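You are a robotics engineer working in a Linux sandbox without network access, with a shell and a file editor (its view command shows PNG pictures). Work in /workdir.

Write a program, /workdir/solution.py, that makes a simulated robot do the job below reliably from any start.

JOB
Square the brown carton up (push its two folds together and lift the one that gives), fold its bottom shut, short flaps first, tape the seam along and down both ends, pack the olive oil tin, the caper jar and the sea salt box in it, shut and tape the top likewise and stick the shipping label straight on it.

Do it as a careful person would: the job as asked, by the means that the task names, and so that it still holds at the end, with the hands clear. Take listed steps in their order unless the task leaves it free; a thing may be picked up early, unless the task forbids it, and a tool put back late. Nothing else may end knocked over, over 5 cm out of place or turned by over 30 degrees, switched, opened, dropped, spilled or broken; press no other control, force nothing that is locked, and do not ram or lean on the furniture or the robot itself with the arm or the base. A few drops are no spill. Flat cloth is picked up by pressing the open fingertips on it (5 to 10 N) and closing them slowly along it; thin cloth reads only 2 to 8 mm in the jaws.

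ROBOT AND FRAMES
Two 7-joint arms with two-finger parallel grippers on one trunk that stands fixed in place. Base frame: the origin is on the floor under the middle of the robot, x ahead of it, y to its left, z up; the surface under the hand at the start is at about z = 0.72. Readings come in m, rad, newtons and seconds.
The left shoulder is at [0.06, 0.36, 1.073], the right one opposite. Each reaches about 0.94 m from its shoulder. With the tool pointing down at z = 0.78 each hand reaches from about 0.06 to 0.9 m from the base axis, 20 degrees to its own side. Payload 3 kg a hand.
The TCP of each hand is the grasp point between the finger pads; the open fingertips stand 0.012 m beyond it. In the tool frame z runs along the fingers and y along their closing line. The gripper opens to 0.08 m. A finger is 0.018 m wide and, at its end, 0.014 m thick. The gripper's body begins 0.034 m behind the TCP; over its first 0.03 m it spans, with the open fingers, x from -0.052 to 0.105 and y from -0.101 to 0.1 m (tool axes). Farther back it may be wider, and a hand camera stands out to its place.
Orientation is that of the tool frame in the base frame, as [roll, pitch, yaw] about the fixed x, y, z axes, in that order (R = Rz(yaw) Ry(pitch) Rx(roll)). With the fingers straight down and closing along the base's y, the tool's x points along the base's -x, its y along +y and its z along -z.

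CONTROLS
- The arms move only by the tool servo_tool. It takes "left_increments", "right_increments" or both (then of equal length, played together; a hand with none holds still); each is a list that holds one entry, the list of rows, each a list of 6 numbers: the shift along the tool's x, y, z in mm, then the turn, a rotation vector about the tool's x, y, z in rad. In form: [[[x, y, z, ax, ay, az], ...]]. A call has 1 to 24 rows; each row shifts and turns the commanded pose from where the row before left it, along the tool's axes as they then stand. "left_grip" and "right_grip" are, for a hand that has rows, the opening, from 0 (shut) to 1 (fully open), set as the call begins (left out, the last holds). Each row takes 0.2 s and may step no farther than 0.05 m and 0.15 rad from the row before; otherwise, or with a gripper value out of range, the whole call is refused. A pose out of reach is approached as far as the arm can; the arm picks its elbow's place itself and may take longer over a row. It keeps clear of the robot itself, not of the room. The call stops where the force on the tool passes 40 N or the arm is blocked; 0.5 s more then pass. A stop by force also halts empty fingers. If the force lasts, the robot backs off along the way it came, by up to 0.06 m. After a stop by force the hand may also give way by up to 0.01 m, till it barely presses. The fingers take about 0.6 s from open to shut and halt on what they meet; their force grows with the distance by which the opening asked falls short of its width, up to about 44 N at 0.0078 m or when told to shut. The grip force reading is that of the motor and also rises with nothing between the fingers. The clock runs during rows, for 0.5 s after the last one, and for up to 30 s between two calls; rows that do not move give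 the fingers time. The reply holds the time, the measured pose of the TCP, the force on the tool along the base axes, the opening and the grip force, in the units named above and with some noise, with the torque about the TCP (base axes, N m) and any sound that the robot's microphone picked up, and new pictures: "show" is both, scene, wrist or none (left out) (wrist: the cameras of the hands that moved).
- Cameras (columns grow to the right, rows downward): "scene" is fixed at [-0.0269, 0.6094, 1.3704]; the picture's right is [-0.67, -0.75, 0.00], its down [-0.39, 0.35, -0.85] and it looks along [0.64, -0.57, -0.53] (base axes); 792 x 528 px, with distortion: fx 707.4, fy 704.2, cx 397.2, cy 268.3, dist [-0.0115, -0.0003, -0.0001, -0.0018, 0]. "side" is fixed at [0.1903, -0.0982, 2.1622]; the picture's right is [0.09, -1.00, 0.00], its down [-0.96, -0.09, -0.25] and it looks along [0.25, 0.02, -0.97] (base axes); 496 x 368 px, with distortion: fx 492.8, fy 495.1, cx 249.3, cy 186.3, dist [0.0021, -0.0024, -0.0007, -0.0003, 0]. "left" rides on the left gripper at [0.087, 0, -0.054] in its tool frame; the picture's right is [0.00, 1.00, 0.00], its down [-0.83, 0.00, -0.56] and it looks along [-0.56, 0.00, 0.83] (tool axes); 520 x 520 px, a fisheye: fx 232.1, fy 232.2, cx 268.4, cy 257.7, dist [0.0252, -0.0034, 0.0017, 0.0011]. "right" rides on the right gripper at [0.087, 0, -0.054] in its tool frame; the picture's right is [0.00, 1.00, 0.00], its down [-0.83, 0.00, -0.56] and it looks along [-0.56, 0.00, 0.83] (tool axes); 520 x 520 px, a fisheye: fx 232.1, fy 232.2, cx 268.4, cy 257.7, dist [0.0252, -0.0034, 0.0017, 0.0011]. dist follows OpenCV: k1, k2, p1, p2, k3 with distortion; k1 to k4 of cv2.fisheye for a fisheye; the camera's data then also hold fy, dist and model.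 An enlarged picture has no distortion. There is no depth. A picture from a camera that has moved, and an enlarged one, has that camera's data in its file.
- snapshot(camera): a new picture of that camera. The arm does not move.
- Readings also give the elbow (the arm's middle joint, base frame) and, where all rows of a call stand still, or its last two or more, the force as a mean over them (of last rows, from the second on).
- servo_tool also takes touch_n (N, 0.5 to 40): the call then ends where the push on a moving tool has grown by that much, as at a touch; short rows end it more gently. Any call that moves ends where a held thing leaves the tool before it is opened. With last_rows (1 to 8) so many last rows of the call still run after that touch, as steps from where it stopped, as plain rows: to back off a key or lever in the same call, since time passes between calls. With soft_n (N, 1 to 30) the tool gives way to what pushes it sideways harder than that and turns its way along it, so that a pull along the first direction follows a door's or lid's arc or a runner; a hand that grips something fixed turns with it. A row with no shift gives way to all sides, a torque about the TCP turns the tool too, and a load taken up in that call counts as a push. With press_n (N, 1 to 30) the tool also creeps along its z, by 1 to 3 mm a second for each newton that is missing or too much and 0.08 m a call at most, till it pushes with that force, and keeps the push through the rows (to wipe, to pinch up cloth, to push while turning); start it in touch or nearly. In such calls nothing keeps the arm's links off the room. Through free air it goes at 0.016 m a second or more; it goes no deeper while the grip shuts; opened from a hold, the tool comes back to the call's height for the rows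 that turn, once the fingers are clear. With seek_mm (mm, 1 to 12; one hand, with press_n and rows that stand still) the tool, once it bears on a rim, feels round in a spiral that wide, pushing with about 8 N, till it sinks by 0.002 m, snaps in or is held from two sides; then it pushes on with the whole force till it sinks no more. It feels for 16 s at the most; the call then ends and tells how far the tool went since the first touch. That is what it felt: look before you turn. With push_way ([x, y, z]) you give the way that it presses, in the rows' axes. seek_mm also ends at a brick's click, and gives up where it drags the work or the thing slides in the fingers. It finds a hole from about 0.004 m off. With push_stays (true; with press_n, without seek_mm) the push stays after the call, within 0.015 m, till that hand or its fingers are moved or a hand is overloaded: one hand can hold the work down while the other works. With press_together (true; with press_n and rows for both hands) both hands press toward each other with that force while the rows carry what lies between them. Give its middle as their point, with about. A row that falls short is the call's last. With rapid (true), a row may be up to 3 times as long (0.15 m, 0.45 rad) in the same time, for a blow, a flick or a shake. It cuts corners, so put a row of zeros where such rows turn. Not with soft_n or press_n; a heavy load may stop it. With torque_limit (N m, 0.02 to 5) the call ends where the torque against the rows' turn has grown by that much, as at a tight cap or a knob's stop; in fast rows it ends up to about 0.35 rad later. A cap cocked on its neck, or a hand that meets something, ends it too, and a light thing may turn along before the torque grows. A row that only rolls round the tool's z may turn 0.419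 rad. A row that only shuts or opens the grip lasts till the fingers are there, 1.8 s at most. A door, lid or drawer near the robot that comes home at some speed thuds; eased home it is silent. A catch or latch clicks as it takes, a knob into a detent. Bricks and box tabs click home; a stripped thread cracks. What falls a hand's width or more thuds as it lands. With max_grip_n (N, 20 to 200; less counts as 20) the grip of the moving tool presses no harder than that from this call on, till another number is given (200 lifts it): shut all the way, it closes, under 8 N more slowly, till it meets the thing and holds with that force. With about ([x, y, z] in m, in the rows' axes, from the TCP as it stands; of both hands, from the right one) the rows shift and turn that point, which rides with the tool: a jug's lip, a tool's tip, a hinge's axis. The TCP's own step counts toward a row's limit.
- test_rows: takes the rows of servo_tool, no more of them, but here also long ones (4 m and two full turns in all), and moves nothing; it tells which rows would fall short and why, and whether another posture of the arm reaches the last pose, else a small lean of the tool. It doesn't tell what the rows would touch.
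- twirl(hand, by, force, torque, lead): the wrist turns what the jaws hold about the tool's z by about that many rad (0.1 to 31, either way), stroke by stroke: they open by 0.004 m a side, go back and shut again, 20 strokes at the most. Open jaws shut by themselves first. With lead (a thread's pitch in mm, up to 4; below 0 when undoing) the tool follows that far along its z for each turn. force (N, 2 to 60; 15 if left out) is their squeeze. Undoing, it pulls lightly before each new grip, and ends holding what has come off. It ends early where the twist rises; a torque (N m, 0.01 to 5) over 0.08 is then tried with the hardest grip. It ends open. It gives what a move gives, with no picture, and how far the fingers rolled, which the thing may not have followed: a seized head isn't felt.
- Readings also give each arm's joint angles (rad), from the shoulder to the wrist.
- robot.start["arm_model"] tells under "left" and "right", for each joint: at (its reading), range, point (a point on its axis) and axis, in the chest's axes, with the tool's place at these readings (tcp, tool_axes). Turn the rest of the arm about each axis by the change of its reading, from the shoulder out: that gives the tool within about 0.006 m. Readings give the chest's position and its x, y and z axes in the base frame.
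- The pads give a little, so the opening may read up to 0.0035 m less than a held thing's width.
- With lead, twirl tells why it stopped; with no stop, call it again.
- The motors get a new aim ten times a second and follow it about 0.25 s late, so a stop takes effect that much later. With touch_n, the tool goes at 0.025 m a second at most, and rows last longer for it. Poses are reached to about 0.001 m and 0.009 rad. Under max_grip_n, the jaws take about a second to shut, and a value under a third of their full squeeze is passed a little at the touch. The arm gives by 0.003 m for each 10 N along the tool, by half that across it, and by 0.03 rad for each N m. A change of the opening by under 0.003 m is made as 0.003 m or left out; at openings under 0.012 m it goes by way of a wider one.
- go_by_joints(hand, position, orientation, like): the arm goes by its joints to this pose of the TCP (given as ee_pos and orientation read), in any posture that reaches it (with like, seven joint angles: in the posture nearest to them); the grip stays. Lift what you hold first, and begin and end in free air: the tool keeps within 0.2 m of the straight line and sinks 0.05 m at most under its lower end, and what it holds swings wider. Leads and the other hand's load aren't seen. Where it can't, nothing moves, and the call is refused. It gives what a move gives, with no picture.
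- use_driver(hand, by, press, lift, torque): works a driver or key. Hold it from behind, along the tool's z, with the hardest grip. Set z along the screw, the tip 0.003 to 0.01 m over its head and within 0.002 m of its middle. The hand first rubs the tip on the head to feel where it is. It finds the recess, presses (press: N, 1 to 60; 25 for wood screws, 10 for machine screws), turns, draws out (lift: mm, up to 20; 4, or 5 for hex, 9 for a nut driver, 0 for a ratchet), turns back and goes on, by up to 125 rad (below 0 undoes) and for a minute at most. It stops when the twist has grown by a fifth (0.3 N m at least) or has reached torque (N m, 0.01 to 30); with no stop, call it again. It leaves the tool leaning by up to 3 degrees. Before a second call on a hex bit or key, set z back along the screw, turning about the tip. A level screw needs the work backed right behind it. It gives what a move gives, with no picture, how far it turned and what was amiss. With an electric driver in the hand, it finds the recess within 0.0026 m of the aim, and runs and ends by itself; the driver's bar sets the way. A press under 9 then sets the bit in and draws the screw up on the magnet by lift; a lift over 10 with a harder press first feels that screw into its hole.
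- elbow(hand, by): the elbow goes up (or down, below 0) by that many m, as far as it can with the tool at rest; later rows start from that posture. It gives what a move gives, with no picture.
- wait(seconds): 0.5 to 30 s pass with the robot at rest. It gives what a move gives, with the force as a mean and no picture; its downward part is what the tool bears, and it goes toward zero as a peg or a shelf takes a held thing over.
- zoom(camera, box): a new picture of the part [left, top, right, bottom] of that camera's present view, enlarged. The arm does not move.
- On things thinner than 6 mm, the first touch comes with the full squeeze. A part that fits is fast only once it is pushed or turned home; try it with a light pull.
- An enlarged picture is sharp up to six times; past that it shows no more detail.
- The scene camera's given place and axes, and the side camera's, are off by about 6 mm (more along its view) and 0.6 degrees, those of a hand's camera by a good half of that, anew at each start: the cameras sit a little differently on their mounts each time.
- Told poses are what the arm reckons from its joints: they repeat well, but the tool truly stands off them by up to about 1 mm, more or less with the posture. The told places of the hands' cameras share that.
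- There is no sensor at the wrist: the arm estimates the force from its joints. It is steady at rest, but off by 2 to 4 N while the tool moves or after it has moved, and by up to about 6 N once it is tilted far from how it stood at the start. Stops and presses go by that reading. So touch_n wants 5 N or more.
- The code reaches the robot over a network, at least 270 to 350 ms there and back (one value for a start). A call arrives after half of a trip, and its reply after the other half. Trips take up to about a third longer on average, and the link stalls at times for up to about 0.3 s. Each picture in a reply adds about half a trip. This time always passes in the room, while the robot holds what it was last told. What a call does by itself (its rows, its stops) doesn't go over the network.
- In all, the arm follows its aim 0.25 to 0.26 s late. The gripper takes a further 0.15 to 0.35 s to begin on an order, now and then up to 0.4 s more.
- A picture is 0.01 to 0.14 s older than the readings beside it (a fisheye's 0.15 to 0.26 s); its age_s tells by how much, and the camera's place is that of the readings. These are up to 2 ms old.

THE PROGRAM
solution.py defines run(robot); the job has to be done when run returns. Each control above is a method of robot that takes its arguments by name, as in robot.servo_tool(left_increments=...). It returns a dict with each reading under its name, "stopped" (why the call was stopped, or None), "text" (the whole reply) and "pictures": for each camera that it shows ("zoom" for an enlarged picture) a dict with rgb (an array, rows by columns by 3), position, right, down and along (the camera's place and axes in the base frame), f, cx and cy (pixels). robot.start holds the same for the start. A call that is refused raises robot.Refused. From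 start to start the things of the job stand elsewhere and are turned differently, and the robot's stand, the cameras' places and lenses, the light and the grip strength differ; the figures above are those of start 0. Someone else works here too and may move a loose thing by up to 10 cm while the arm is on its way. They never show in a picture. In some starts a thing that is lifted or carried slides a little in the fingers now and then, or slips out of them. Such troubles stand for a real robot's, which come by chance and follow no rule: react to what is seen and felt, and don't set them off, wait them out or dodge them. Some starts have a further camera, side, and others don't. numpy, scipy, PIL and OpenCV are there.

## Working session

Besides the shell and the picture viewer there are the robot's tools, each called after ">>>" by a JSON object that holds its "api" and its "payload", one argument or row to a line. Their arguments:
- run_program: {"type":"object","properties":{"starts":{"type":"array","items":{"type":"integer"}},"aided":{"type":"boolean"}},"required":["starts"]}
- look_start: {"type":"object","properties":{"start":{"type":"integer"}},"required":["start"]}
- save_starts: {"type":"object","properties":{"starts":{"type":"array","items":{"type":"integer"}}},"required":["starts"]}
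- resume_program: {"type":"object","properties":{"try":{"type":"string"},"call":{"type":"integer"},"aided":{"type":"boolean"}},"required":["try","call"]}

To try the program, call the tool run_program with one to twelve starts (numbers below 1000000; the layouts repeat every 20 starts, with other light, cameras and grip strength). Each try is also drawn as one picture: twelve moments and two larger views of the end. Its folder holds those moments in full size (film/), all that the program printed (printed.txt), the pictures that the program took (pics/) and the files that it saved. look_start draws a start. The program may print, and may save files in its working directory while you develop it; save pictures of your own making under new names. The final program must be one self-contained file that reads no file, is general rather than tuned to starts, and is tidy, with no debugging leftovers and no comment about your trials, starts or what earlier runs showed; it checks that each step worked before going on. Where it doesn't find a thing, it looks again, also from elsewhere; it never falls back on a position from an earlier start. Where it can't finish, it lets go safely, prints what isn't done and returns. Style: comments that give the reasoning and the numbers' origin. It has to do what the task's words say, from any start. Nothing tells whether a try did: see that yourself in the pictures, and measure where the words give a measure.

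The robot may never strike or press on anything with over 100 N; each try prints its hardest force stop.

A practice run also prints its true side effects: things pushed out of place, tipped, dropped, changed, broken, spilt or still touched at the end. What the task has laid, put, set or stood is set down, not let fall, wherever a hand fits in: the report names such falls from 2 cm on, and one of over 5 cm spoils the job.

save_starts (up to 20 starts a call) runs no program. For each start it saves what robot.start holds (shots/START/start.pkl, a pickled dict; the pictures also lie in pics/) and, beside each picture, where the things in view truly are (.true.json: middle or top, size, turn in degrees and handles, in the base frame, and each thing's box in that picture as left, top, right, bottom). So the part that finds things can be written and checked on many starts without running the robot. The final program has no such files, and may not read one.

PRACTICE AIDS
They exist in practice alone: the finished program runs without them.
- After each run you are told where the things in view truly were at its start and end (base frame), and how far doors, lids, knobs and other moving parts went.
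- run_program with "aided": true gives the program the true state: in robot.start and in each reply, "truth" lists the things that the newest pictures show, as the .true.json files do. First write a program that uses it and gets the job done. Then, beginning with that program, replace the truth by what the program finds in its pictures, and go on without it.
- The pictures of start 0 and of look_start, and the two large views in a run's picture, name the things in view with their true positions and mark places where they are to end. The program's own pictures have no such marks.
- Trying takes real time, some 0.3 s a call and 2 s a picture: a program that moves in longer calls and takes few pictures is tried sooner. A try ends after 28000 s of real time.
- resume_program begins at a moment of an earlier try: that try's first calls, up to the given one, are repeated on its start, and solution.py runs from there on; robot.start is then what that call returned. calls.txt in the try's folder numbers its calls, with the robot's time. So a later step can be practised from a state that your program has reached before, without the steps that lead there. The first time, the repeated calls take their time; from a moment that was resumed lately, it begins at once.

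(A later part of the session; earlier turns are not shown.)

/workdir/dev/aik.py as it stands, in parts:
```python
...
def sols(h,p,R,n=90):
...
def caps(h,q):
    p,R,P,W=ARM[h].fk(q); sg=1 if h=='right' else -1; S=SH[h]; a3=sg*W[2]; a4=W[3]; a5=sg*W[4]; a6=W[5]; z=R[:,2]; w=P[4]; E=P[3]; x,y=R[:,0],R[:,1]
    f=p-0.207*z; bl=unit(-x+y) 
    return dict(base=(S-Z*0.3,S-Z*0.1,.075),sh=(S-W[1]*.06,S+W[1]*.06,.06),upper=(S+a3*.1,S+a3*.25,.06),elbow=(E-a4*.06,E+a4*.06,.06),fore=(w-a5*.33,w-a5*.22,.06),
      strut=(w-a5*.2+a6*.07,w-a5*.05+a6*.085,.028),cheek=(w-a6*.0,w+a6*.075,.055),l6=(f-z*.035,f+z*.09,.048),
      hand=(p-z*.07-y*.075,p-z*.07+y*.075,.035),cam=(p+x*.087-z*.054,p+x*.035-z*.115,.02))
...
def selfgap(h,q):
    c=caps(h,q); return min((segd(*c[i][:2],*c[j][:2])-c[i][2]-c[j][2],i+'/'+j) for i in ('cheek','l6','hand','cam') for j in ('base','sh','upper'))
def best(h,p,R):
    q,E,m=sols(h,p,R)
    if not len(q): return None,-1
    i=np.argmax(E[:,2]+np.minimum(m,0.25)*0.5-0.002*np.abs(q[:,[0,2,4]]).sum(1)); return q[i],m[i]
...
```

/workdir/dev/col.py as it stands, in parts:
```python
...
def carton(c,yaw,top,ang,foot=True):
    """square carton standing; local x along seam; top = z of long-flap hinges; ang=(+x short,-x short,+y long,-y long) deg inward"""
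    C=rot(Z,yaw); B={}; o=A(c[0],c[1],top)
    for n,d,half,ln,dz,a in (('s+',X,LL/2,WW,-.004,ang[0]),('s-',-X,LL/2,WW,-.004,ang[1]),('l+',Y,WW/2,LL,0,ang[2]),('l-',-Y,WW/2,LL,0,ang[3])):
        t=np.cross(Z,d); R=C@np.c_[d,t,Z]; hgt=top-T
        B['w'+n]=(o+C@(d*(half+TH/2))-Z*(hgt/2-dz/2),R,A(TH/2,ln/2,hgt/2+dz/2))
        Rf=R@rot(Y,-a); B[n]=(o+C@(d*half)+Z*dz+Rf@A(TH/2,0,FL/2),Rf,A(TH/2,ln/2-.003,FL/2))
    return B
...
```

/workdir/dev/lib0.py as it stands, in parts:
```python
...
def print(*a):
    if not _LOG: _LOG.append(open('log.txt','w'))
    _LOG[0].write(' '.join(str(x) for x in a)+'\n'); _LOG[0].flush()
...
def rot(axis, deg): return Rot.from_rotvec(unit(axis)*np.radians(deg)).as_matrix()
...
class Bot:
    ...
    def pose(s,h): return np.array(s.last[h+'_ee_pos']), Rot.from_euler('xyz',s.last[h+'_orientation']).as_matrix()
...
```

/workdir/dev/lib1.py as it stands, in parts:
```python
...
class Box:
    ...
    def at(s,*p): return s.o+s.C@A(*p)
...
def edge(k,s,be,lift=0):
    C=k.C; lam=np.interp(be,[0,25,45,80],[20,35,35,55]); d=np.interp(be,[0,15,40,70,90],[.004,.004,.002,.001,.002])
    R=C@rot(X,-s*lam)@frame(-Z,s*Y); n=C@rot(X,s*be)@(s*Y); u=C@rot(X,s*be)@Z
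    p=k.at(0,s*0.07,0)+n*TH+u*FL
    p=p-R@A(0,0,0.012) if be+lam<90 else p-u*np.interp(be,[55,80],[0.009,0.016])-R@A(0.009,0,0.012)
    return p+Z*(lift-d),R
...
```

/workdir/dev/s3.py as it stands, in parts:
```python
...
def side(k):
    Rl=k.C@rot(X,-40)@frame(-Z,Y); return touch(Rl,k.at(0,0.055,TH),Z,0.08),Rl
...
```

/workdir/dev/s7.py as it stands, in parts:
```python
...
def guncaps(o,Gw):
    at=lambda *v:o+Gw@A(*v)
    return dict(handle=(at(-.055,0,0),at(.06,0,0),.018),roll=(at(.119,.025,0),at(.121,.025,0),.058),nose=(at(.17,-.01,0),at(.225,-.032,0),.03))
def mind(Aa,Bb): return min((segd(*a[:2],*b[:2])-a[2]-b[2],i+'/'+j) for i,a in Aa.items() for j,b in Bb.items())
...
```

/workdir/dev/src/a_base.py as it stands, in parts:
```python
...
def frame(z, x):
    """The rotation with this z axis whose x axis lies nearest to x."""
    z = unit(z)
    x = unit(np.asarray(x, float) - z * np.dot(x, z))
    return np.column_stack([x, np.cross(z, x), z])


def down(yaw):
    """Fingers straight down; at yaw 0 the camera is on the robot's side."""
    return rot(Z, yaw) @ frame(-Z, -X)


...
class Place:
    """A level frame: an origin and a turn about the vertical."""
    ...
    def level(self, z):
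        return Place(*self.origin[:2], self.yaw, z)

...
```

```bash
cd /workdir/dev; cat e18.py; cat ../runs/024_start5/log.txt | cut -c1-150 | tail -22; cat ../runs/012_start5/log.txt | cut -c1-150 | head -16; cat ../runs/014_start5/log.txt | cut -c1-150 | head -20
```

```text
def run(robot):
    b=Bot(robot); b.state('stood',('scene','left'))
    c,yaw=cartonpose(b); C=rot(Z,yaw); top=0.892; o=A(c[0],c[1],top)
    def short(s,al,back=0,lean=25):
        r=np.interp(al,[0,90,120,150,160],[.055,.055,.05,.044,.043])
        R=C@rot(Y,s*lean)@frame(-Z,-s*Y); n=C@rot(Y,-s*al)@(s*X); u=C@rot(Y,-s*al)@Z
        return touch1(R,o+C@A(s*0.105,s*0.01,-.004)+n*(0.0037+back)+u*r,n,0.08,-s*C[:,0]),R
    b.move(left=up(short(-1,0,0.04),0.12),right=up(short(1,0,0.04),0.12),gl=0.08,gr=0.08)
    b.move(left=short(-1,0,0.03),right=short(1,0,0.03),tag='ready')
    b.move(left=short(-1,0),right=short(1,0),step=0.005)
    for i,xs in enumerate((np.arange(3,31,3),np.arange(35,91,5),np.arange(95,126,5),np.arange(130,156,5))):
        r=b.move(left=[short(-1,x) for x in xs],right=[short(1,x) for x in xs],hold=2,tag='short'); b.state(cams=('scene','left'),name=f'a{i}')
        if r['stopped']: break
    xs=np.arange(150,69,-8)
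    b.move(left=[short(-1,x,0.002) for x in xs]+[up(short(-1,70),0.15)],right=[short(1,x,0.002) for x in xs]+[up(short(1,70),0.15)]); b.state('free',('scene','left'),name='b')
    c,yaw=cartonpose(b); C=rot(Z,yaw); o=A(c[0],c[1],top)
    def long(s,al,back=0,r=0.052,lean=40,w=0.06):
        R=C@rot(X,-s*lean)@frame(-Z,s*Y); n=C@rot(X,s*al)@(s*Y); u=C@rot(X,s*al)@Z
        return touch(R,o+C@A(0,s*0.07,0)+n*(0.0037+back)+u*r,n,w),R
    b.move(left=[up(long(1,0,0.06),0.14)],gl=0.06); b.move(right=[up(long(-1,0,0.06),0.14)],gr=0.06)
    b.move(left=long(1,0,0.015),right=long(-1,0,0.015),tag='B')
    a0=-10
    for a in (15,40,65,89):
        xs=np.linspace(a0,a,8)[1:]; a0=a
        r=b.move(left=[long(1,x) for x in xs],right=[long(-1,x) for x in xs],hold=2,tag=str(a),touch_n=20); b.state(name=f'd{a:03d}')
        if r['stopped']: return
#6 short l p(351,-203,932) e(-2,0,1) a0.2 F(-4.3,-1.8,-1.9) o79.4
#6 short r p(618,-183,931) e(2,-0,0) a0.2 F(5.3,0.7,0.2) o79.4
   [] C(483,-265,845) yaw-2.0 tilt90 kw=87.2 ftf=1.3 lbf=30.8 lw=92.8 rbf=27.9 rw=92.8 
#9 short l p(386,-203,888) e(-0,-0,2) a0.4 F(-0.8,-1.4,3.1) o80.0
#9 short r p(583,-182,887) e(1,1,2) a0.5 F(1.4,-2.6,4.8) o80.0
   [] C(480,-266,841) yaw-1.0 tilt90 kw=88.1 ftf=1.1 lbf=85.4 lw=91.9 rbf=85.2 rw=91.9 
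#12 short l p(378,-203,860) e(1,0,2) a0.3 F(4.9,-3.1,2.0) o80.0
#12 short r p(590,-182,860) e(-1,1,1) a0.5 F(-2.2,-1.0,5.6) o80.0
   [] C(480,-265,841) yaw-1.0 tilt90 kw=88.6 ftf=0.9 lbf=115.8 lw=91.4 rbf=122.8 rw=91.4 
#15 short l p(361,-203,846) e(1,0,2) a0.2 F(5.6,-3.6,4.3) o80.0
#15 short r p(608,-182,844) e(-1,1,0) a0.4 F(-2.9,-1.4,3.6) o80.0
   [] C(473,-265,841) yaw-2.0 tilt90 kw=93.1 ftf=0.9 lbf=140.8 lw=86.9 rbf=154.0 rw=86.9 
   [free] C(474,-265,841) yaw-3.0 tilt90 kw=92.8 ftf=1.0 lbf=78.2 lw=87.2 rbf=89.1 rw=87.2 
#23 B l p(486,-89,954) e(-1,1,0) a0.1 F(2.8,-2.0,0.9) o60.2
#23 B r p(475,-296,953) e(-0,0,0) a0.2 F(0.7,-0.6,1.0) o60.2
#24 15 l p(485,-119,955) e(0,2,2) a0.1 F(1.8,3.4,1.5) o60.2
#24 15 r p(478,-267,955) e(1,-1,1) a0.3 F(-0.6,-7.3,2.7) o60.2
   [] C(479,-265,841) yaw-3.0 tilt90 kbf=13.4 kw=90.5 fbf=13.0 ftf=1.0 lbf=78.8 lw=89.5 rbf=85.4 rw=89.5 
  STOP stopped in row 5 (left hand): the force on the tool changed by as much as was asked; the comman
#26 40 l p(488,-122,955) e(0,0,0) a0.0 F(2.3,6.3,2.4) o60.2
#26 40 r p(478,-265,956) e(0,0,0) a0.0 F(-1.4,-6.9,2.0) o60.2
   [] C(480,-264,841) yaw-3.0 tilt90 kbf=16.4 kw=90.3 fbf=14.4 ftf=0.8 lbf=78.7 lw=89.7 rbf=85.4 rw=89.7 
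#2 down l p(518,1,734) e(0,0,1) a0.2 F(1.0,-1.5,0.4) o49.9
#2 down r p(518,-386,741) e(0,0,1) a0.2 F(-1.5,-0.5,3.5) o49.9
#6 a062 l p(519,-75,733) e(1,3,1) a0.4 F(-1.0,6.6,5.0) o49.9
#6 a062 r p(518,-377,857) e(0,-1,2) a0.4 F(-1.2,-4.6,2.1) o50.2
   [a062] C(518,-193,723) yaw-90.0 tilt1 kw=119.6 lw=60.4 rw=60.4 
#8 a122 l p(519,-175,909) e(1,2,-1) a0.4 F(2.5,5.3,-0.1) o49.9
#8 a122 r p(519,-381,860) e(1,-2,4) a1.2 F(-3.6,-7.7,10.4) o49.9
   [a122] C(518,-242,811) yaw-90.0 tilt59 kw=59.2 lw=120.8 rw=120.8 
#10 b062 l p(518,-75,734) e(-0,2,1) a0.3 F(0.9,5.0,4.7) o49.9
#10 b062 r p(518,-376,858) e(0,-0,2) a0.1 F(0.2,-3.0,3.6) o49.9
   [b062] C(518,-193,723) yaw-90.0 tilt1 kw=117.8 lw=62.2 rw=62.2 
#12 rel l p(519,-58,742) e(1,0,-0) a0.2 F(0.4,-2.4,-0.7) o49.9
#12 rel r p(518,-406,850) e(0,1,0) a0.2 F(0.7,0.0,2.0) o49.9
#13 away l p(518,124,982) e(-0,1,-1) a0.2 F(1.5,-0.1,0.6) o49.9
#13 away r p(518,-406,935) e(0,0,0) a0.2 F(-0.7,-1.1,0.4) o49.9
   [away] C(518,-193,722) yaw-90.0 tilt0 kw=121.2 rw=58.8 
#3 pre l p(368,-250,846) e(-0,0,-0) a0.4 F(1.9,-4.0,0.4) o40.0
   [pre] C(518,-193,722) yaw-90.0 tilt0 kw=121.2 lw=58.8 rw=58.8 
#6 at l p(419,-248,846) e(1,2,0) a0.3 F(1.2,-3.6,0.3) o40.0
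#7 grip l p(418,-249,846) e(0,1,-0) a0.2 F(1.5,-3.4,0.1) o3.2
   [grip] C(517,-195,722) yaw-90.0 tilt0 kw=120.3 lw=59.7 rw=59.7 
#9 lift l p(418,-229,926) e(0,1,0) a0.1 F(2.6,-1.8,0.1) o3.2
   [lift] C(515,-190,794) yaw-90.0 tilt1 kbf=0.9 kw=113.7 lw=66.3 rw=66.3 
#11 tip l p(550,-199,1000) e(-0,1,-0) a0.4 F(1.4,0.0,0.1) o3.2
   [tip] C(423,-152,895) yaw-90.0 tilt88 kbf=-2.1 kw=117.0 lw=63.0 rw=63.0 
#13 yaw l p(500,-129,970) e(-0,1,0) a0.4 F(2.4,-2.6,0.5) o3.2
   [yaw] C(452,-255,866) yaw0.0 tilt88 kbf=-2.1 kw=116.9 lw=63.1 rw=63.1 
#15 set l p(500,-129,941) e(0,1,1) a0.3 F(1.2,-3.1,3.1) o3.2
   [set] C(452,-257,841) yaw0.0 tilt90 kw=117.0 lw=63.0 rw=63.0 
#17 open l p(500,-129,940) e(0,1,-0) a0.2 F(0.1,-3.6,1.0) o30.4
   [open] C(452,-257,841) yaw0.0 tilt90 kw=117.1 lw=62.9 rw=62.9 
{'brown carton': {'name': 'brown carton', 'centre': [0.452, -0.257, 0.841], 'size': [0.21, 0.101, 0.004], 'yaw': 0.0, 'tilt': 90, 'foot_top_z': [0.791
```

```bash
cd /workdir/dev/src; cat > d_poses.py <<'EOF'

# ---------------------------------------------------------------- how the hands meet the carton
# A standing carton is given as a Place: the middle of its rim (the upper hinges
# of the long flaps), x along the seam. s is +1 or -1 for the wall at +y or -y
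# (long flaps) or at +x or -x (short flaps). A flap's bend counts inward.

def touching(turn, point, normal, opening=0.0, toward=None):
    """The pose whose fingertips just meet the plane through point; with toward, only the finger on that side."""
    tips = np.array([(x, s * (opening / 2 + y), TIP) for s in (1, -1) for x in (-0.009, 0.009) for y in (0, 0.014)])
    if toward is not None:
        tips = tips[tips[:, 1] * (turn[:, 1] @ toward) > 0]
    tips = tips @ turn.T
    middle = tips.mean(0)
    return point - middle + normal * (middle @ normal - (tips @ normal).min()), turn


def leaning(place, s, lean):
    """Fingers down, closing along the place's x, leaning out toward s * y, the camera on that side too."""
    return place.axes @ rot(X, -s * lean) @ frame(-Z, s * Y)


def long_flap(box, s, bend):
    """The hinge of a long flap, its outer normal and its direction."""
    turn = box.axes @ rot(X, s * bend)
    return box.at(0, s * HALF_W), turn @ (s * Y), turn @ Z


def short_flap(box, s, bend, aside):
    turn = box.axes @ rot(Y, -s * bend)
    return box.at(s * HALF_L, aside, -SHORT_DROP), turn @ (s * X), turn @ Z


# While the carton rises both hands drift to the right by this much, which keeps the left one off the goods.
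SQUARE_DRIFT = 0.07


def at_fold(flat, s, lean, y, z):
    """The inner corners of the fingertips at a fold of the lying carton."""
    turn = leaning(flat, s, lean)
    return flat.at(0, y, z) - turn @ vec(-0.009, 0, TIP), turn


def squaring(flat, rise, slack=0.0):
    """Both hands' poses when the short walls have risen by this much.

    Past 62 degrees the left wall would meet the hand's body, so from there on
    the left hand lifts its fold and the carton rocks over its right bottom edge.
    The arms give 0.5 mm a newton: 11 mm of squeeze is the 20 N that let the
    fingers lift the fold at first.
    """
    rock = math.radians(max(0, rise - 62))
    wall = math.radians(rise) - rock
    squeeze = np.interp(rise, [8, 14, 25, 60, 90, 125], [0.011, 0.006, 0.003, 0.002, 0.001, 0]) - slack
    corner = -HALF_L - SQUARE_DRIFT * np.interp(rise, [10, 60], [0, 1])
    left = at_fold(flat, 1, np.interp(rise, [30, 62], [8, 14]),
                   corner + 2 * HALF_L * math.cos(rock) + 0.003 * math.sin(math.radians(rise)) - squeeze,
                   (2 * HALF_L - 0.003) * math.sin(rock) + 0.003)
    right = at_fold(flat, -1, np.interp(rise, [20, 60], [8, 0]),
                    corner - 2 * HALF_W * math.cos(wall) - 0.004 * math.sin(math.radians(min(rise, 90))) + squeeze,
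                    (2 * HALF_W - 0.005) * math.sin(wall) + 0.004)
    return left, right


def level_pinch(place, point, swing):
    """The left hand level, its jaws one above the other and its camera on the left, at a level flap."""
    return point, place.axes @ rot(Z, swing) @ frame(X, Y)


def upright_pinch(box, s):
    return box.at(0, s * (HALF_W + BOARD / 2), FLAP - 0.018), box.axes @ down(0)


def short_push(box, s, bend, away=0.0):
    """The inner finger of an open hand on the outside of a short flap.

    It stands 10 mm toward the corner that is too wide, so that the flap, as it
    comes down between the long walls, wedges the carton square.
    """
    hinge, normal, way = short_flap(box, s, bend, s * 0.01)
    reach = np.interp(bend, [90, 120, 150], [0.055, 0.05, 0.044])
    turn = box.axes @ rot(Y, s * 25) @ frame(-Z, -s * Y)
    return touching(turn, hinge + normal * (BOARD + away) + way * reach, normal, OPEN, -s * box.x)


def short_press(box, s, bend, lift=0.0):
    """The shut fingers' end on the top edge of a short flap; near its shut position on its face."""
    hinge, normal, way = short_flap(box, s, bend, 0.02)
    lean = np.interp(bend, [0, 25, 60, 90], [20, 30, 25, 15])
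    turn = box.axes @ rot(Y, s * lean) @ frame(-Z, Y)
    if bend + lean < 85:
        position = hinge + normal * BOARD + way * (FLAP - SHORT_DROP) - turn[:, 2] * TIP
    else:
        position = touching(turn, hinge + normal * BOARD + way * np.interp(bend, [60, 80], [0.06, 0.052]), normal)[0]
    return position + Z * (lift - np.interp(bend, [15, 40, 70], [0.003, 0.002, 0.001])), turn


def long_press(box, s, bend, lift=0.0):
    """The fingers' ends on the top edge of a long flap.

    A push from the side would slide the light carton; pressed from above, it
    stays, and the ends of the fingers hold the edge by friction.
    """
    hinge, normal, way = long_flap(box, s, bend)
    lean = np.interp(bend, [0, 25, 45, 80], [20, 35, 35, 55])
    turn = leaning(box, s, lean)
    position = hinge + normal * BOARD + way * FLAP - turn[:, 2] * TIP
    if bend + lean >= 90:
        position = position - way * np.interp(bend, [55, 80], [0.009, 0.016]) - turn[:, 0] * 0.009
    return position + Z * (lift - np.interp(bend, [15, 40, 70, 90], [0.004, 0.002, 0.001, 0.002])), turn


def hold_short(box, z, x=0.0, tilt=0.0):
    """The open left hand with a finger on each short flap, close to the left long flap."""
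    return touching(box.axes @ rot(X, -8) @ rot(Y, tilt) @ frame(-Z, Y), box.at(x, 0.028, z), Z, OPEN)


def hold_long(box, z):
    """The open left hand with a finger on each long flap, leaning away from the right arm's way."""
    return touching(box.axes @ rot(Z, -48) @ rot(Y, -42) @ frame(-Z, X), box.at(-0.04, 0, BOARD + z), Z, OPEN)


def hold_side(box, z):
    """The open left hand on the left rim, clear of the tape."""
    return touching(leaning(box, 1, 35), box.at(0, 0.055, BOARD + z), Z, OPEN)


def at_wall(box, s, gap, lean, opening, x=0.0, z=-0.025):
    return touching(leaning(box, s, lean), box.at(x, s * (HALF_W + BOARD + gap), z), s * box.y, opening)


def clamping(box, s, gap):
    """Nearly level, so that the fingers' ends bear on the wall: their sides are too smooth to hold it."""
    return at_wall(box, s, gap, 82, 0.05, x=-0.055, z=-0.02)


def splaying(box, s, bend, away=0.0):
    """The fingers on the inside of a long flap that is bent outward (below 0)."""
    hinge, normal, way = long_flap(box, s, bend)
    point = hinge + way * np.interp(bend, [-150, -90], [0.045, 0.055]) - normal * away
    return touching(leaning(box, s, np.interp(bend, [-90, -20], [3, 20])), point, -normal, 0.06)


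def unsplaying(box, s, bend, away=0.0):
    """The side of the fingers at the edge of a splayed long flap; once it is up, their tips on its outside."""
    hinge, normal, way = long_flap(box, s, bend)
    turn = leaning(box, s, 25)
    if bend < -25:
        return hinge + way * FLAP + normal * BOARD + turn[:, 0] * (0.009 + away), turn
    return touching(turn, hinge + way * 0.058 + normal * (BOARD + away), normal, 0.06)


def quarter_turn(start, end):
    """Middles and turns of a carton that is lifted, tipped away from the robot by 90 degrees and lowered.

    start and end are Places at its middle. Midway that is 0.17 m up: its corners
    reach 0.16 m from it.
    """
    way = [(start.origin + Z * 0.02, np.eye(3))]
    for share in np.linspace(0, 1, 16):
        middle = start.origin + (end.origin - start.origin) * share
        middle[2] = TABLE + 0.17
        way.append((middle, rot(Z, start.yaw + (end.yaw - start.yaw) * share) @ rot(Y, 90 * share) @ start.axes.T))
    return way + [(end.origin + Z * 0.012, way[-1][1])]


def carried(pose, about, way):
    return [(middle + turn @ (pose[0] - about), turn @ pose[1]) for middle, turn in way]


# The gun is taken from above where its handle ends at the roll, near its centre of weight.
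GUN_GRIP = vec(0.04, 0, 0.002)
GUN_GRASP = GUN_GRIP, down(0)


def gun_at(box, x, z, lean):
    """The gun's frame with its roller's axis at x along the seam and z over the shut flaps.

    At lean 0 its nose points straight down; a greater lean tips the handle toward the robot.
    """
    axes = box.axes @ rot(Y, -lean) @ np.column_stack([-Z, X, -Y])
    return box.at(x, 0, BOARD + z) - axes @ GUN_ROLLER, axes


def holding(thing, grasp):
    """The hand's pose that puts a thing, gripped so, at this pose."""
    return thing[0] + thing[1] @ grasp[0], thing[1] @ grasp[1]


def label_pinch(tip, yaw, pitch, swing=0.0):
    """The left hand at the near end of a label that points along yaw, pitched down and swung about it."""
    turn = rot(Z, yaw) @ rot(Y, pitch - 35) @ rot(Z, swing) @ rot(Y, 35) @ frame(X, Y)
    return tip - turn[:, 2] * TIP, turn

EOF
cat > ../k1.py <<'EOF'
import os,sys; os.environ['FLIP']='0'
from s7 import sols,caps,guncaps,mind,selfgap,best,SH,gap
import builtins; print=builtins.print
exec(''.join(open(f'/workdir/dev/src/{n}.py').read() for n in ('a_base','d_poses')))
E=END; r=ROLLER_R
PATH=[(E+r+.012,-.03,-25),(E,r,-25),(.05,r,-10),(-.04,r,15),(-E,r,35),(-E-r,0,52),(-E-r+.005,-.052,51)]
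def tape(k):
    Gs=[gun_at(k,*w) for w in PATH]; qs=[];m=9
    for G in Gs:
        q,El,mg=sols('right',*holding(G,GUN_GRASP),60)
        if not len(q): return None
        i=np.argmax(El[:,2]+np.minimum(mg,0.25)*0.5+np.minimum(q[:,3],1.2)*0.3); qs.append(q[i]); m=min(m,mg[i])
    S=SH['right']; g=9; RC=[]
    for q,G in zip(qs,Gs):
        Rc=caps('right',q); Gc=guncaps(*G); own=dict(S=(S,S+Z*.001,.12),upper=Rc['upper'],base=Rc['base']); RC.append({**Rc,**Gc})
        g=min(g,mind(own,{**Gc,'cam':Rc['cam'],'hand':Rc['hand']})[0],selfgap('right',q)[0],mind({x:Rc[x] for x in('fore','strut','elbow')},Gc)[0])
    out=[min(q[3] for q in qs),m,g]; mu=9
    for P,idx in ((hold_long(k,0),(0,1,2)),(hold_side(k,0),(2,3,4,5,6))):
        ql,ml=best('left',*P)
        mu=min(mu,min(mind(caps('left',ql),RC[i])[0] for i in idx) if ql is not None and ml>.1 else -.099)
    ql,ml=best('left',*hold_short(k,0)); qr,mr=best('right',*long_press(k,-1,38))
    return out+[mu,gap(ql,qr)[0]]
if __name__=='__main__':
  ys=(30,40,50,60)
  for top in (0.892,0.823):
    print('top',top,'q4 marg self mutual fold',''.join(f'{y:15d}' for y in ys))
    for cx in (.41,.44,.47,.50,.53):
      for cy in (-.08,-.14,-.2,-.26,-.32):
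        d=np.hypot(cx-.06,cy+.36); b=np.degrees(np.arctan2(cy+.36,cx-.06))
        if not .41<d<.53: continue
        s=f'{cx:.2f} {cy:.2f} d{d:.2f} b{b:2.0f}'
        for yaw in ys:
            o=tape(Place(cx,cy,yaw,top)); s+=f'|{o[0]:4.1f}{o[1]*100:3.0f}{o[2]*1000:4.0f}{o[3]*1000:4.0f}{o[4]*1000:4.0f}' if o else '|'+' '*19
        print(s)
EOF
cd ..; python3 k1.py
```

```text
top 0.892 q4 marg self mutual fold              30             40             50             60
0.41 -0.08 d0.45 b39| 1.5  3 -11  23  33| 1.3 23 -10  23  32| 1.2 41  10  13  30| 1.0 58  52 -18  30
0.41 -0.14 d0.41 b32| 1.6 10 -43  23  32| 1.4 28 -32  -2  30| 1.3 34   9  23  30| 1.2 66  61 -17  31
0.44 -0.08 d0.47 b36| 1.3 12  15  23  33| 1.2 30  16  23  32| 1.0 49  40  23  30| 0.8 39  82  -1  30
0.44 -0.14 d0.44 b30| 1.4 18 -19  23  32| 1.3 37  -2  23  30| 1.1 56  38   0  30| 1.0 58  90 -33  31
0.44 -0.20 d0.41 b23| 1.4 27 -35  23  30| 1.3 45   5  23  30| 1.2 64  57   6  31| 1.2 68  90 -34  33
0.47 -0.08 d0.50 b34| 1.1 21  40  23  33| 0.9 39  42  23  32| 0.5 18  69  -7  30|                   
0.47 -0.14 d0.47 b28| 1.2 25   7  23  32| 1.0 27  27  23  30| 0.9 49  68  -1  30| 0.7 39  91 -37  31
0.47 -0.20 d0.44 b21| 1.3 33  -5  23  30| 1.2 54  33  20  30| 1.0 58  84 -16  31| 0.9 58  79 -65  33
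0.47 -0.26 d0.42 b14| 1.3 41   8  23  30| 1.2 65  58   6  31| 1.1 68  88 -40  33| 1.0 68  77 -61  38
0.47 -0.32 d0.41 b 6| 1.3 59  42  23  31| 1.2 68  93   4  33| 1.1 68  82 -22  35| 1.1 65  59 -38  40
0.50 -0.08 d0.52 b32| 0.9 28  64  23  36|                   |                   |                   
0.50 -0.14 d0.49 b27| 1.0 34  35  23  32| 0.7 39  57  23  30|                   |                   
0.50 -0.20 d0.47 b20| 1.1 36  25  23  30| 0.9 49  62  15  30| 0.7 39  93 -29  31|                   
0.50 -0.26 d0.45 b13| 1.1 53  36  23  30| 0.9 58  84 -24  31| 0.8 49  87 -40  33| 0.8 39  65 -59  35
0.50 -0.32 d0.44 b 5| 1.1 58  65  23  30| 0.9 58  92 -24  33| 0.9 49  72 -36  35| 0.8 57  47 -87  40
0.53 -0.14 d0.52 b25| 0.6 29  63  23  32|                   |                   |                   
0.53 -0.20 d0.50 b19| 0.7 39  54  23  30|                   |                   |                   
0.53 -0.26 d0.48 b12| 0.8 39  64  23  30|                   |                   |                   
0.53 -0.32 d0.47 b 5| 0.7 39  89  -1  30|                   |                   |                   
top 0.823 q4 marg self mutual fold              30             40             50             60
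0.41 -0.08 d0.45 b39| 1.4  6  -1  23  30| 1.3 23  -2  23  30| 1.1 42  17  23  30| 1.0 58  57 -39  31
0.41 -0.14 d0.41 b32| 1.5 12 -33  23  30| 1.4 28 -23  23  30| 1.3 47  16  23  31| 1.2 65  66 -13  33
0.44 -0.08 d0.47 b36| 1.3 15  23  23  30| 1.1 31  22  23  30| 0.9 50  45   9  30| 0.6 23  87 -17  31
0.44 -0.14 d0.44 b30| 1.4 21 -11  23  30| 1.2 37   5   0  30| 1.1 56  44   5  31| 0.9 56  94 -44  33
0.44 -0.20 d0.41 b23| 1.4 27 -25  23  30| 1.3 45  12  23  31| 1.2 63  62   6  33| 1.1 66 109 -24  35
0.47 -0.08 d0.50 b34| 1.1 24  46  23  32| 0.8 39  48  23  30|                   |                   
0.47 -0.14 d0.47 b28| 1.2 26  14  23  30| 1.0 45  33  23  30| 0.8 37  73  12  31|                   
0.47 -0.20 d0.44 b21| 1.2 35   2  23  30| 1.1 54  39  23  31| 0.9 57  88 -27  33| 0.9 45  97 -40  35
0.47 -0.26 d0.42 b14| 1.2 46  15  23  31| 1.1 62  63  23  33| 1.1 59 107  -0  35| 1.0 55  95 -24  38
0.47 -0.32 d0.41 b 6| 1.2 58  47  23  33| 1.1 68 101  12  35| 1.1 64 101  -5  38| 1.1 62  80 -15  40
0.50 -0.08 d0.52 b32| 0.8 31  68  23  32|                   |                   |                   
0.50 -0.14 d0.49 b27| 0.9 35  41  23  30| 0.6 24  62  23  30|                   |                   
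0.50 -0.20 d0.47 b20| 1.0 42  31  23  30| 0.8 37  67  23  30|                   |                   
0.50 -0.26 d0.45 b13| 1.0 54  41  23  31| 0.9 48  88  11  33| 0.7 34 112 -28  35| 0.6 29  83 -85  38
0.50 -0.32 d0.44 b 5| 1.0 58  69  23  33| 0.9 47 119   9  35| 0.8 42  90 -42  38| 0.8 39  67 -57  40
0.53 -0.14 d0.52 b25|                   |                   |                   |                   
0.53 -0.20 d0.50 b19| 0.6 24  60  23  30|                   |                   |                   
0.53 -0.26 d0.48 b12| 0.7 24  69  23  30|                   |                   |                   
0.53 -0.32 d0.47 b 5| 0.5 22  94   1  31|                   |                   |                   
```

```bash
cd /workdir/dev; cat > k2.py <<'EOF'
from k1 import *
def sc(h,P):
    q,El,m=sols(h,*P,60); ok=El[:,2]>1.0
    if not ok.any(): return None,-1,-1
    q,El,m=q[ok],El[ok],m[ok]; i=np.argmax(El[:,2]*0.3+np.minimum(m,0.3)); return q[i],m[i],selfgap(h,q[i])[0]
def f(h,P):
    q,m,g=sc(h,P); return ' %3.0f/%-3.0f'%(m*100,g*1000) if q is not None else '    -   '
if __name__=='__main__':
  for z in (0.846,0.937):
    sw=(15,0,-15,-30,-45); print('pinch z',z,sw)
    for x in (.28,.32,.36,.40,.44):
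        print(x,' | '.join(''.join(f('left',level_pinch(Place(0,0,0),vec(x,y,z),s)) for s in sw) for y in (-.1,-.2,-.3)))
  print('clamp start L,R / end L,R ; yaw 10,0,-10,-20')
  for x in (.42,.46,.5,.54):
    for y in (-.08,-.16,-.24):
        s=f'{x} {y}'
        for yaw in (10,0,-10,-20):
            k=Place(x,y,yaw,RIM_UPENDED); m=k.level(RIM_UPENDED-HEIGHT/2); way=quarter_turn(m,k.level(TABLE+END))
            s+=' |'+''.join(f(h,clamping(k,SIDE[h],0)) for h in HANDS)+''.join(f(h,carried(clamping(k,SIDE[h],0),m.origin,way)[-1]) for h in HANDS)
        print(s)
EOF
python3 k2.py; cat ../runs/053_start5/q.txt | sed -n 8,40p | cut -c1-170
```

```text
pinch z 0.846 (15, 0, -15, -30, -45)
0.28   87/321  78/299  65/263  53/216  31/170 |   82/369  89/357  87/342  62/309  36/269 |   49/383  70/377  82/368  75/360  35/353
0.32   87/337  78/310  67/267  55/220  29/179 |   82/370  91/358  85/344  54/316  33/276 |   48/383  71/377  82/369  66/361  35/356
0.36   83/346  78/316  68/275  45/228  21/193 |   82/371  92/359  78/347  46/325  29/287 |   48/383  71/378  78/370  59/363  34/360
0.4   81/349  78/326  68/287  35/240  16/212 |   66/371  91/361  73/351  38/335  26/301 |   48/383  60/379  74/372  52/366  32/364
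0.44   88/353  81/332  64/301  34/257  20/234 |   67/373  88/364  67/355  31/345  19/319 |   33/383  60/380  72/374  46/369  30/368
pinch z 0.937 (15, 0, -15, -30, -45)
0.28   88/321  68/266  53/246  41/214  34/167 |  102/364 102/350  85/329  67/305  30/269 |   76/381  87/373  89/362  77/354  37/344
0.32   71/325  69/277  55/253  44/220  29/176 |  102/364 103/351  87/331  58/310  30/276 |   76/382  89/373  84/363  68/355  35/350
0.36   77/329  71/293  58/264  40/228  19/188 |  102/365 106/353  84/335  49/317  29/281 |   62/382  89/374  80/365  61/358  31/354
0.4   92/338  75/311  62/277  36/240   9/206 |   82/366 107/355  77/341  41/326  21/298 |   62/382  89/376  76/367  54/361  32/360
0.44   96/344  80/320  57/293  31/257  13/218 |   83/368 107/358  71/347  40/337  15/313 |   62/383  86/377  73/370  48/365  29/365
clamp start L,R / end L,R ; yaw 10,0,-10,-20
0.42 -0.08 |  32/128  43/169  55/181  78/267 |  40/138  28/139  69/218  60/244 |  51/164  16/122  84/263  46/202 |  64/199  13/74   98/311  33/175
0.42 -0.16 |  32/187  46/150  67/225  81/248 |  55/192  31/124  81/256  67/222 |  64/208  18/106  96/296  50/199 |  76/239  20/43  101/334  37/179
0.42 -0.24 |  32/248  53/155  52/277  89/248 |  50/250  40/123  74/302  73/220 |  76/259  27/95   90/333  60/194 |  90/282  13/75   89/349  44/169
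0.46 -0.08 |  41/151  53/207  67/217  90/305 |  49/165  37/167  80/251  74/281 |  60/194  28/138  87/297  57/229 |  74/232  22/114 100/338  42/197
0.46 -0.16 |  43/210  57/190  71/252  93/288 |  63/214  43/164  90/285  78/262 |  73/234  27/142 100/327  60/238 |  86/268  16/120  87/347  46/206
0.46 -0.24 |  32/276  65/194  63/304 101/288 |  61/273  49/162  89/329  86/260 |  87/286  36/135  82/345  70/234 |  97/313  21/115  75/358  55/209
0.5 -0.08 |  52/182  64/245  78/248 105/343 |  61/199  50/224  94/288  86/319 |  73/231  38/193  99/331  70/287 |  88/273  30/146  90/350  55/246
0.5 -0.16 |  47/231  70/230  84/285 105/328 |  71/239  53/203 105/320  89/301 |  85/267  37/167  86/343  74/277 |  89/299  25/138  75/357  56/229
0.5 -0.24 |  37/294  76/234  63/329 101/328 |  65/294  61/202  85/342  98/300 |  89/310  45/175  89/353  82/274 | 102/333  32/155  62/366  65/249
0.54 -0.08 |  61/209  78/283  88/281  99/361 |  71/229  61/246  97/322  98/346 |  84/263  48/225  86/346  81/309 |  98/308  37/191  78/360  66/278
0.54 -0.16 |  57/259  81/270  82/315  97/363 |  84/270  63/243 100/339 104/341 |  96/296  49/220  73/354  85/317 |  98/331  37/191  64/367  69/283
0.54 -0.24 |  47/318  87/273  77/342  93/367 |  66/318  71/242  80/352 102/340 |  85/332  57/215  78/362  94/313 |  88/346  41/180  50/374  78/289
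7 L(0.48,-0.36,0.02,2.25,0.00,1.26,-0.20) (0.45,0.15,1.15) R(-0.31,-0.21,0.01,2.36,0.00,0.99,-0.48) (0.51,-0.50,1.05)
8 L(0.60,-0.01,0.33,2.49,-0.18,0.13,0.22) (0.39,-0.09,1.00) R(-0.31,-0.21,0.01,2.35,0.00,1.00,-0.48) (0.51,-0.50,1.05)
9 L(0.60,-0.01,0.33,2.49,-0.18,0.13,0.23) (0.39,-0.09,1.00) R(-0.12,0.16,0.10,2.04,0.38,1.32,-2.45) (0.57,-0.30,1.00)
10 L(0.99,0.38,-0.18,2.33,-0.81,-0.11,0.81) (0.41,-0.11,0.88) R(-0.09,0.32,0.13,2.18,0.43,1.03,-2.52) (0.55,-0.28,0.88)
11 L(0.91,0.41,-0.09,2.27,-0.78,-0.07,0.76) (0.42,-0.13,0.88) R(-0.07,0.29,0.15,2.22,0.45,1.00,-2.50) (0.53,-0.26,0.88)
12 L(-0.24,0.82,0.99,2.13,-0.76,0.29,-0.38) (0.48,-0.11,0.88) R(-0.09,0.04,0.15,2.60,0.91,0.68,-2.28) (0.48,-0.28,0.88)
13 L(-0.33,0.80,1.02,2.20,-0.76,0.27,-0.42) (0.48,-0.08,0.88) R(-0.13,0.04,0.12,2.60,0.87,0.71,-2.31) (0.48,-0.31,0.88)
16 L(-0.68,1.70,1.03,2.30,-1.24,-0.23,-0.77) (0.42,-0.08,0.87) R(-0.40,0.36,-0.01,2.52,1.15,1.54,-2.90) (0.42,-0.31,0.88)
17 L(-0.61,1.67,1.03,2.27,-1.21,-0.27,-0.76) (0.42,-0.09,0.87) R(-0.38,0.36,0.02,2.53,1.19,1.52,-2.91) (0.42,-0.30,0.87)
18 L(-0.54,1.65,1.03,2.22,-1.22,-0.31,-0.71) (0.42,-0.11,0.87) R(-0.36,0.35,0.04,2.54,1.22,1.50,-2.91) (0.42,-0.28,0.87)
19 L(-0.63,1.66,1.40,2.10,-0.07,0.33,-0.63) (0.51,-0.11,0.95) R(-0.34,0.28,0.03,2.40,1.26,1.64,-1.62) (0.49,-0.29,0.95)
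20 L(-0.46,1.51,1.25,1.78,0.47,0.64,-0.57) (0.56,-0.12,0.90) R(-0.33,0.52,0.02,2.24,1.32,1.65,-1.20) (0.53,-0.29,0.90)
22 L(-0.43,1.48,1.21,1.76,0.53,0.67,-0.62) (0.56,-0.12,0.89) R(-0.34,0.56,0.02,2.23,1.32,1.65,-1.22) (0.53,-0.29,0.89)
23 L(-0.65,1.23,1.38,1.94,0.60,0.72,-0.45) (0.56,-0.07,1.03) R(-0.41,0.20,-0.03,2.29,1.24,1.81,-0.97) (0.52,-0.35,1.03)
24 L(-0.65,1.23,1.38,1.94,0.60,0.72,-0.45) (0.57,-0.07,1.03) R(-0.35,-0.13,0.07,2.14,0.01,1.13,-0.28) (0.55,-0.50,1.10)
25 L(-0.39,-0.68,1.52,2.38,0.40,0.16,-0.79) (0.34,-0.16,1.08) R(-0.35,-0.13,0.07,2.14,0.01,1.13,-0.28) (0.55,-0.50,1.10)
26 L(0.71,0.50,0.60,2.29,-2.29,1.51,1.07) (0.36,-0.17,0.94) R(-0.35,-0.13,0.07,2.14,0.01,1.13,-0.28) (0.55,-0.50,1.10)
28 L(0.67,0.54,0.55,2.21,-2.36,1.44,1.06) (0.41,-0.18,0.94) R(-0.35,-0.13,0.07,2.14,0.01,1.13,-0.28) (0.55,-0.50,1.10)
29 L(0.67,0.54,0.55,2.21,-2.36,1.43,1.06) (0.41,-0.18,0.94) R(-0.35,-0.13,0.07,2.14,0.01,1.13,-0.28) (0.55,-0.50,1.10)
30 L(0.34,0.55,0.74,1.64,-1.00,1.04,0.32) (0.53,-0.18,1.03) R(-0.35,-0.13,0.07,2.14,0.01,1.13,-0.28) (0.55,-0.50,1.10)
31 L(0.11,0.77,0.76,1.73,-0.73,0.75,0.38) (0.56,-0.13,0.89) R(-0.35,-0.13,0.07,2.14,0.01,1.13,-0.28) (0.55,-0.50,1.10)
34 L(0.12,0.79,0.75,1.73,-0.74,0.73,0.39) (0.56,-0.13,0.88) R(-0.35,-0.13,0.07,2.14,0.01,1.13,-0.28) (0.55,-0.50,1.10)
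35 L(0.13,0.79,0.74,1.72,-0.74,0.74,0.39) (0.56,-0.13,0.88) R(-0.35,-0.13,0.07,2.14,0.01,1.13,-0.28) (0.55,-0.50,1.10)
36 L(0.04,0.65,0.87,1.70,-0.63,0.90,0.32) (0.56,-0.13,0.98) R(-0.35,-0.13,0.07,2.14,0.01,1.13,-0.28) (0.55,-0.50,1.10)
37 L(1.19,-0.17,-0.63,2.15,-0.11,1.13,-0.78) (0.50,0.10,1.10) R(-0.35,-0.13,0.07,2.14,0.01,1.13,-0.28) (0.55,-0.50,1.10)
40 L(1.40,0.23,-0.46,2.13,0.16,0.46,-0.04) (0.44,-0.15,0.99) R(-0.35,-0.13,0.07,2.14,0.01,1.13,-0.28) (0.55,-0.50,1.10)
41 L(1.39,0.23,-0.46,2.14,0.16,0.45,-0.04) (0.43,-0.15,0.99) R(-0.11,-0.01,0.25,2.29,0.34,1.08,-2.31) (0.52,-0.25,0.99)
42 L(1.31,0.39,-0.37,2.09,0.28,0.35,-0.12) (0.45,-0.16,0.93) R(-0.09,0.07,0.27,2.36,0.36,0.92,-2.33) (0.51,-0.23,0.93)
43 L(1.26,0.47,-0.31,2.08,0.33,0.28,-0.16) (0.45,-0.16,0.89) R(-0.08,0.16,0.27,2.38,0.37,0.82,-2.35) (0.51,-0.23,0.89)
44 L(1.29,0.37,-0.32,2.23,0.30,0.26,-0.15) (0.42,-0.13,0.89) R(-0.11,0.21,0.23,2.31,0.29,0.82,-2.36) (0.54,-0.27,0.89)
47 L(1.30,0.45,-0.35,2.17,0.30,0.51,-0.14) (0.40,-0.10,0.84) R(-0.06,0.30,0.18,2.36,-0.01,0.51,-2.14) (0.56,-0.29,0.84)
50 L(1.25,0.56,-0.30,2.09,0.33,0.49,-0.16) (0.41,-0.12,0.80) R(-0.03,0.37,0.17,2.39,-0.04,0.41,-2.09) (0.55,-0.28,0.81)
53 L(1.35,0.08,-0.41,2.17,0.03,0.72,0.05) (0.40,-0.11,1.02) R(-0.15,-0.03,0.26,2.23,0.18,1.05,-2.26) (0.55,-0.29,1.02)
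```

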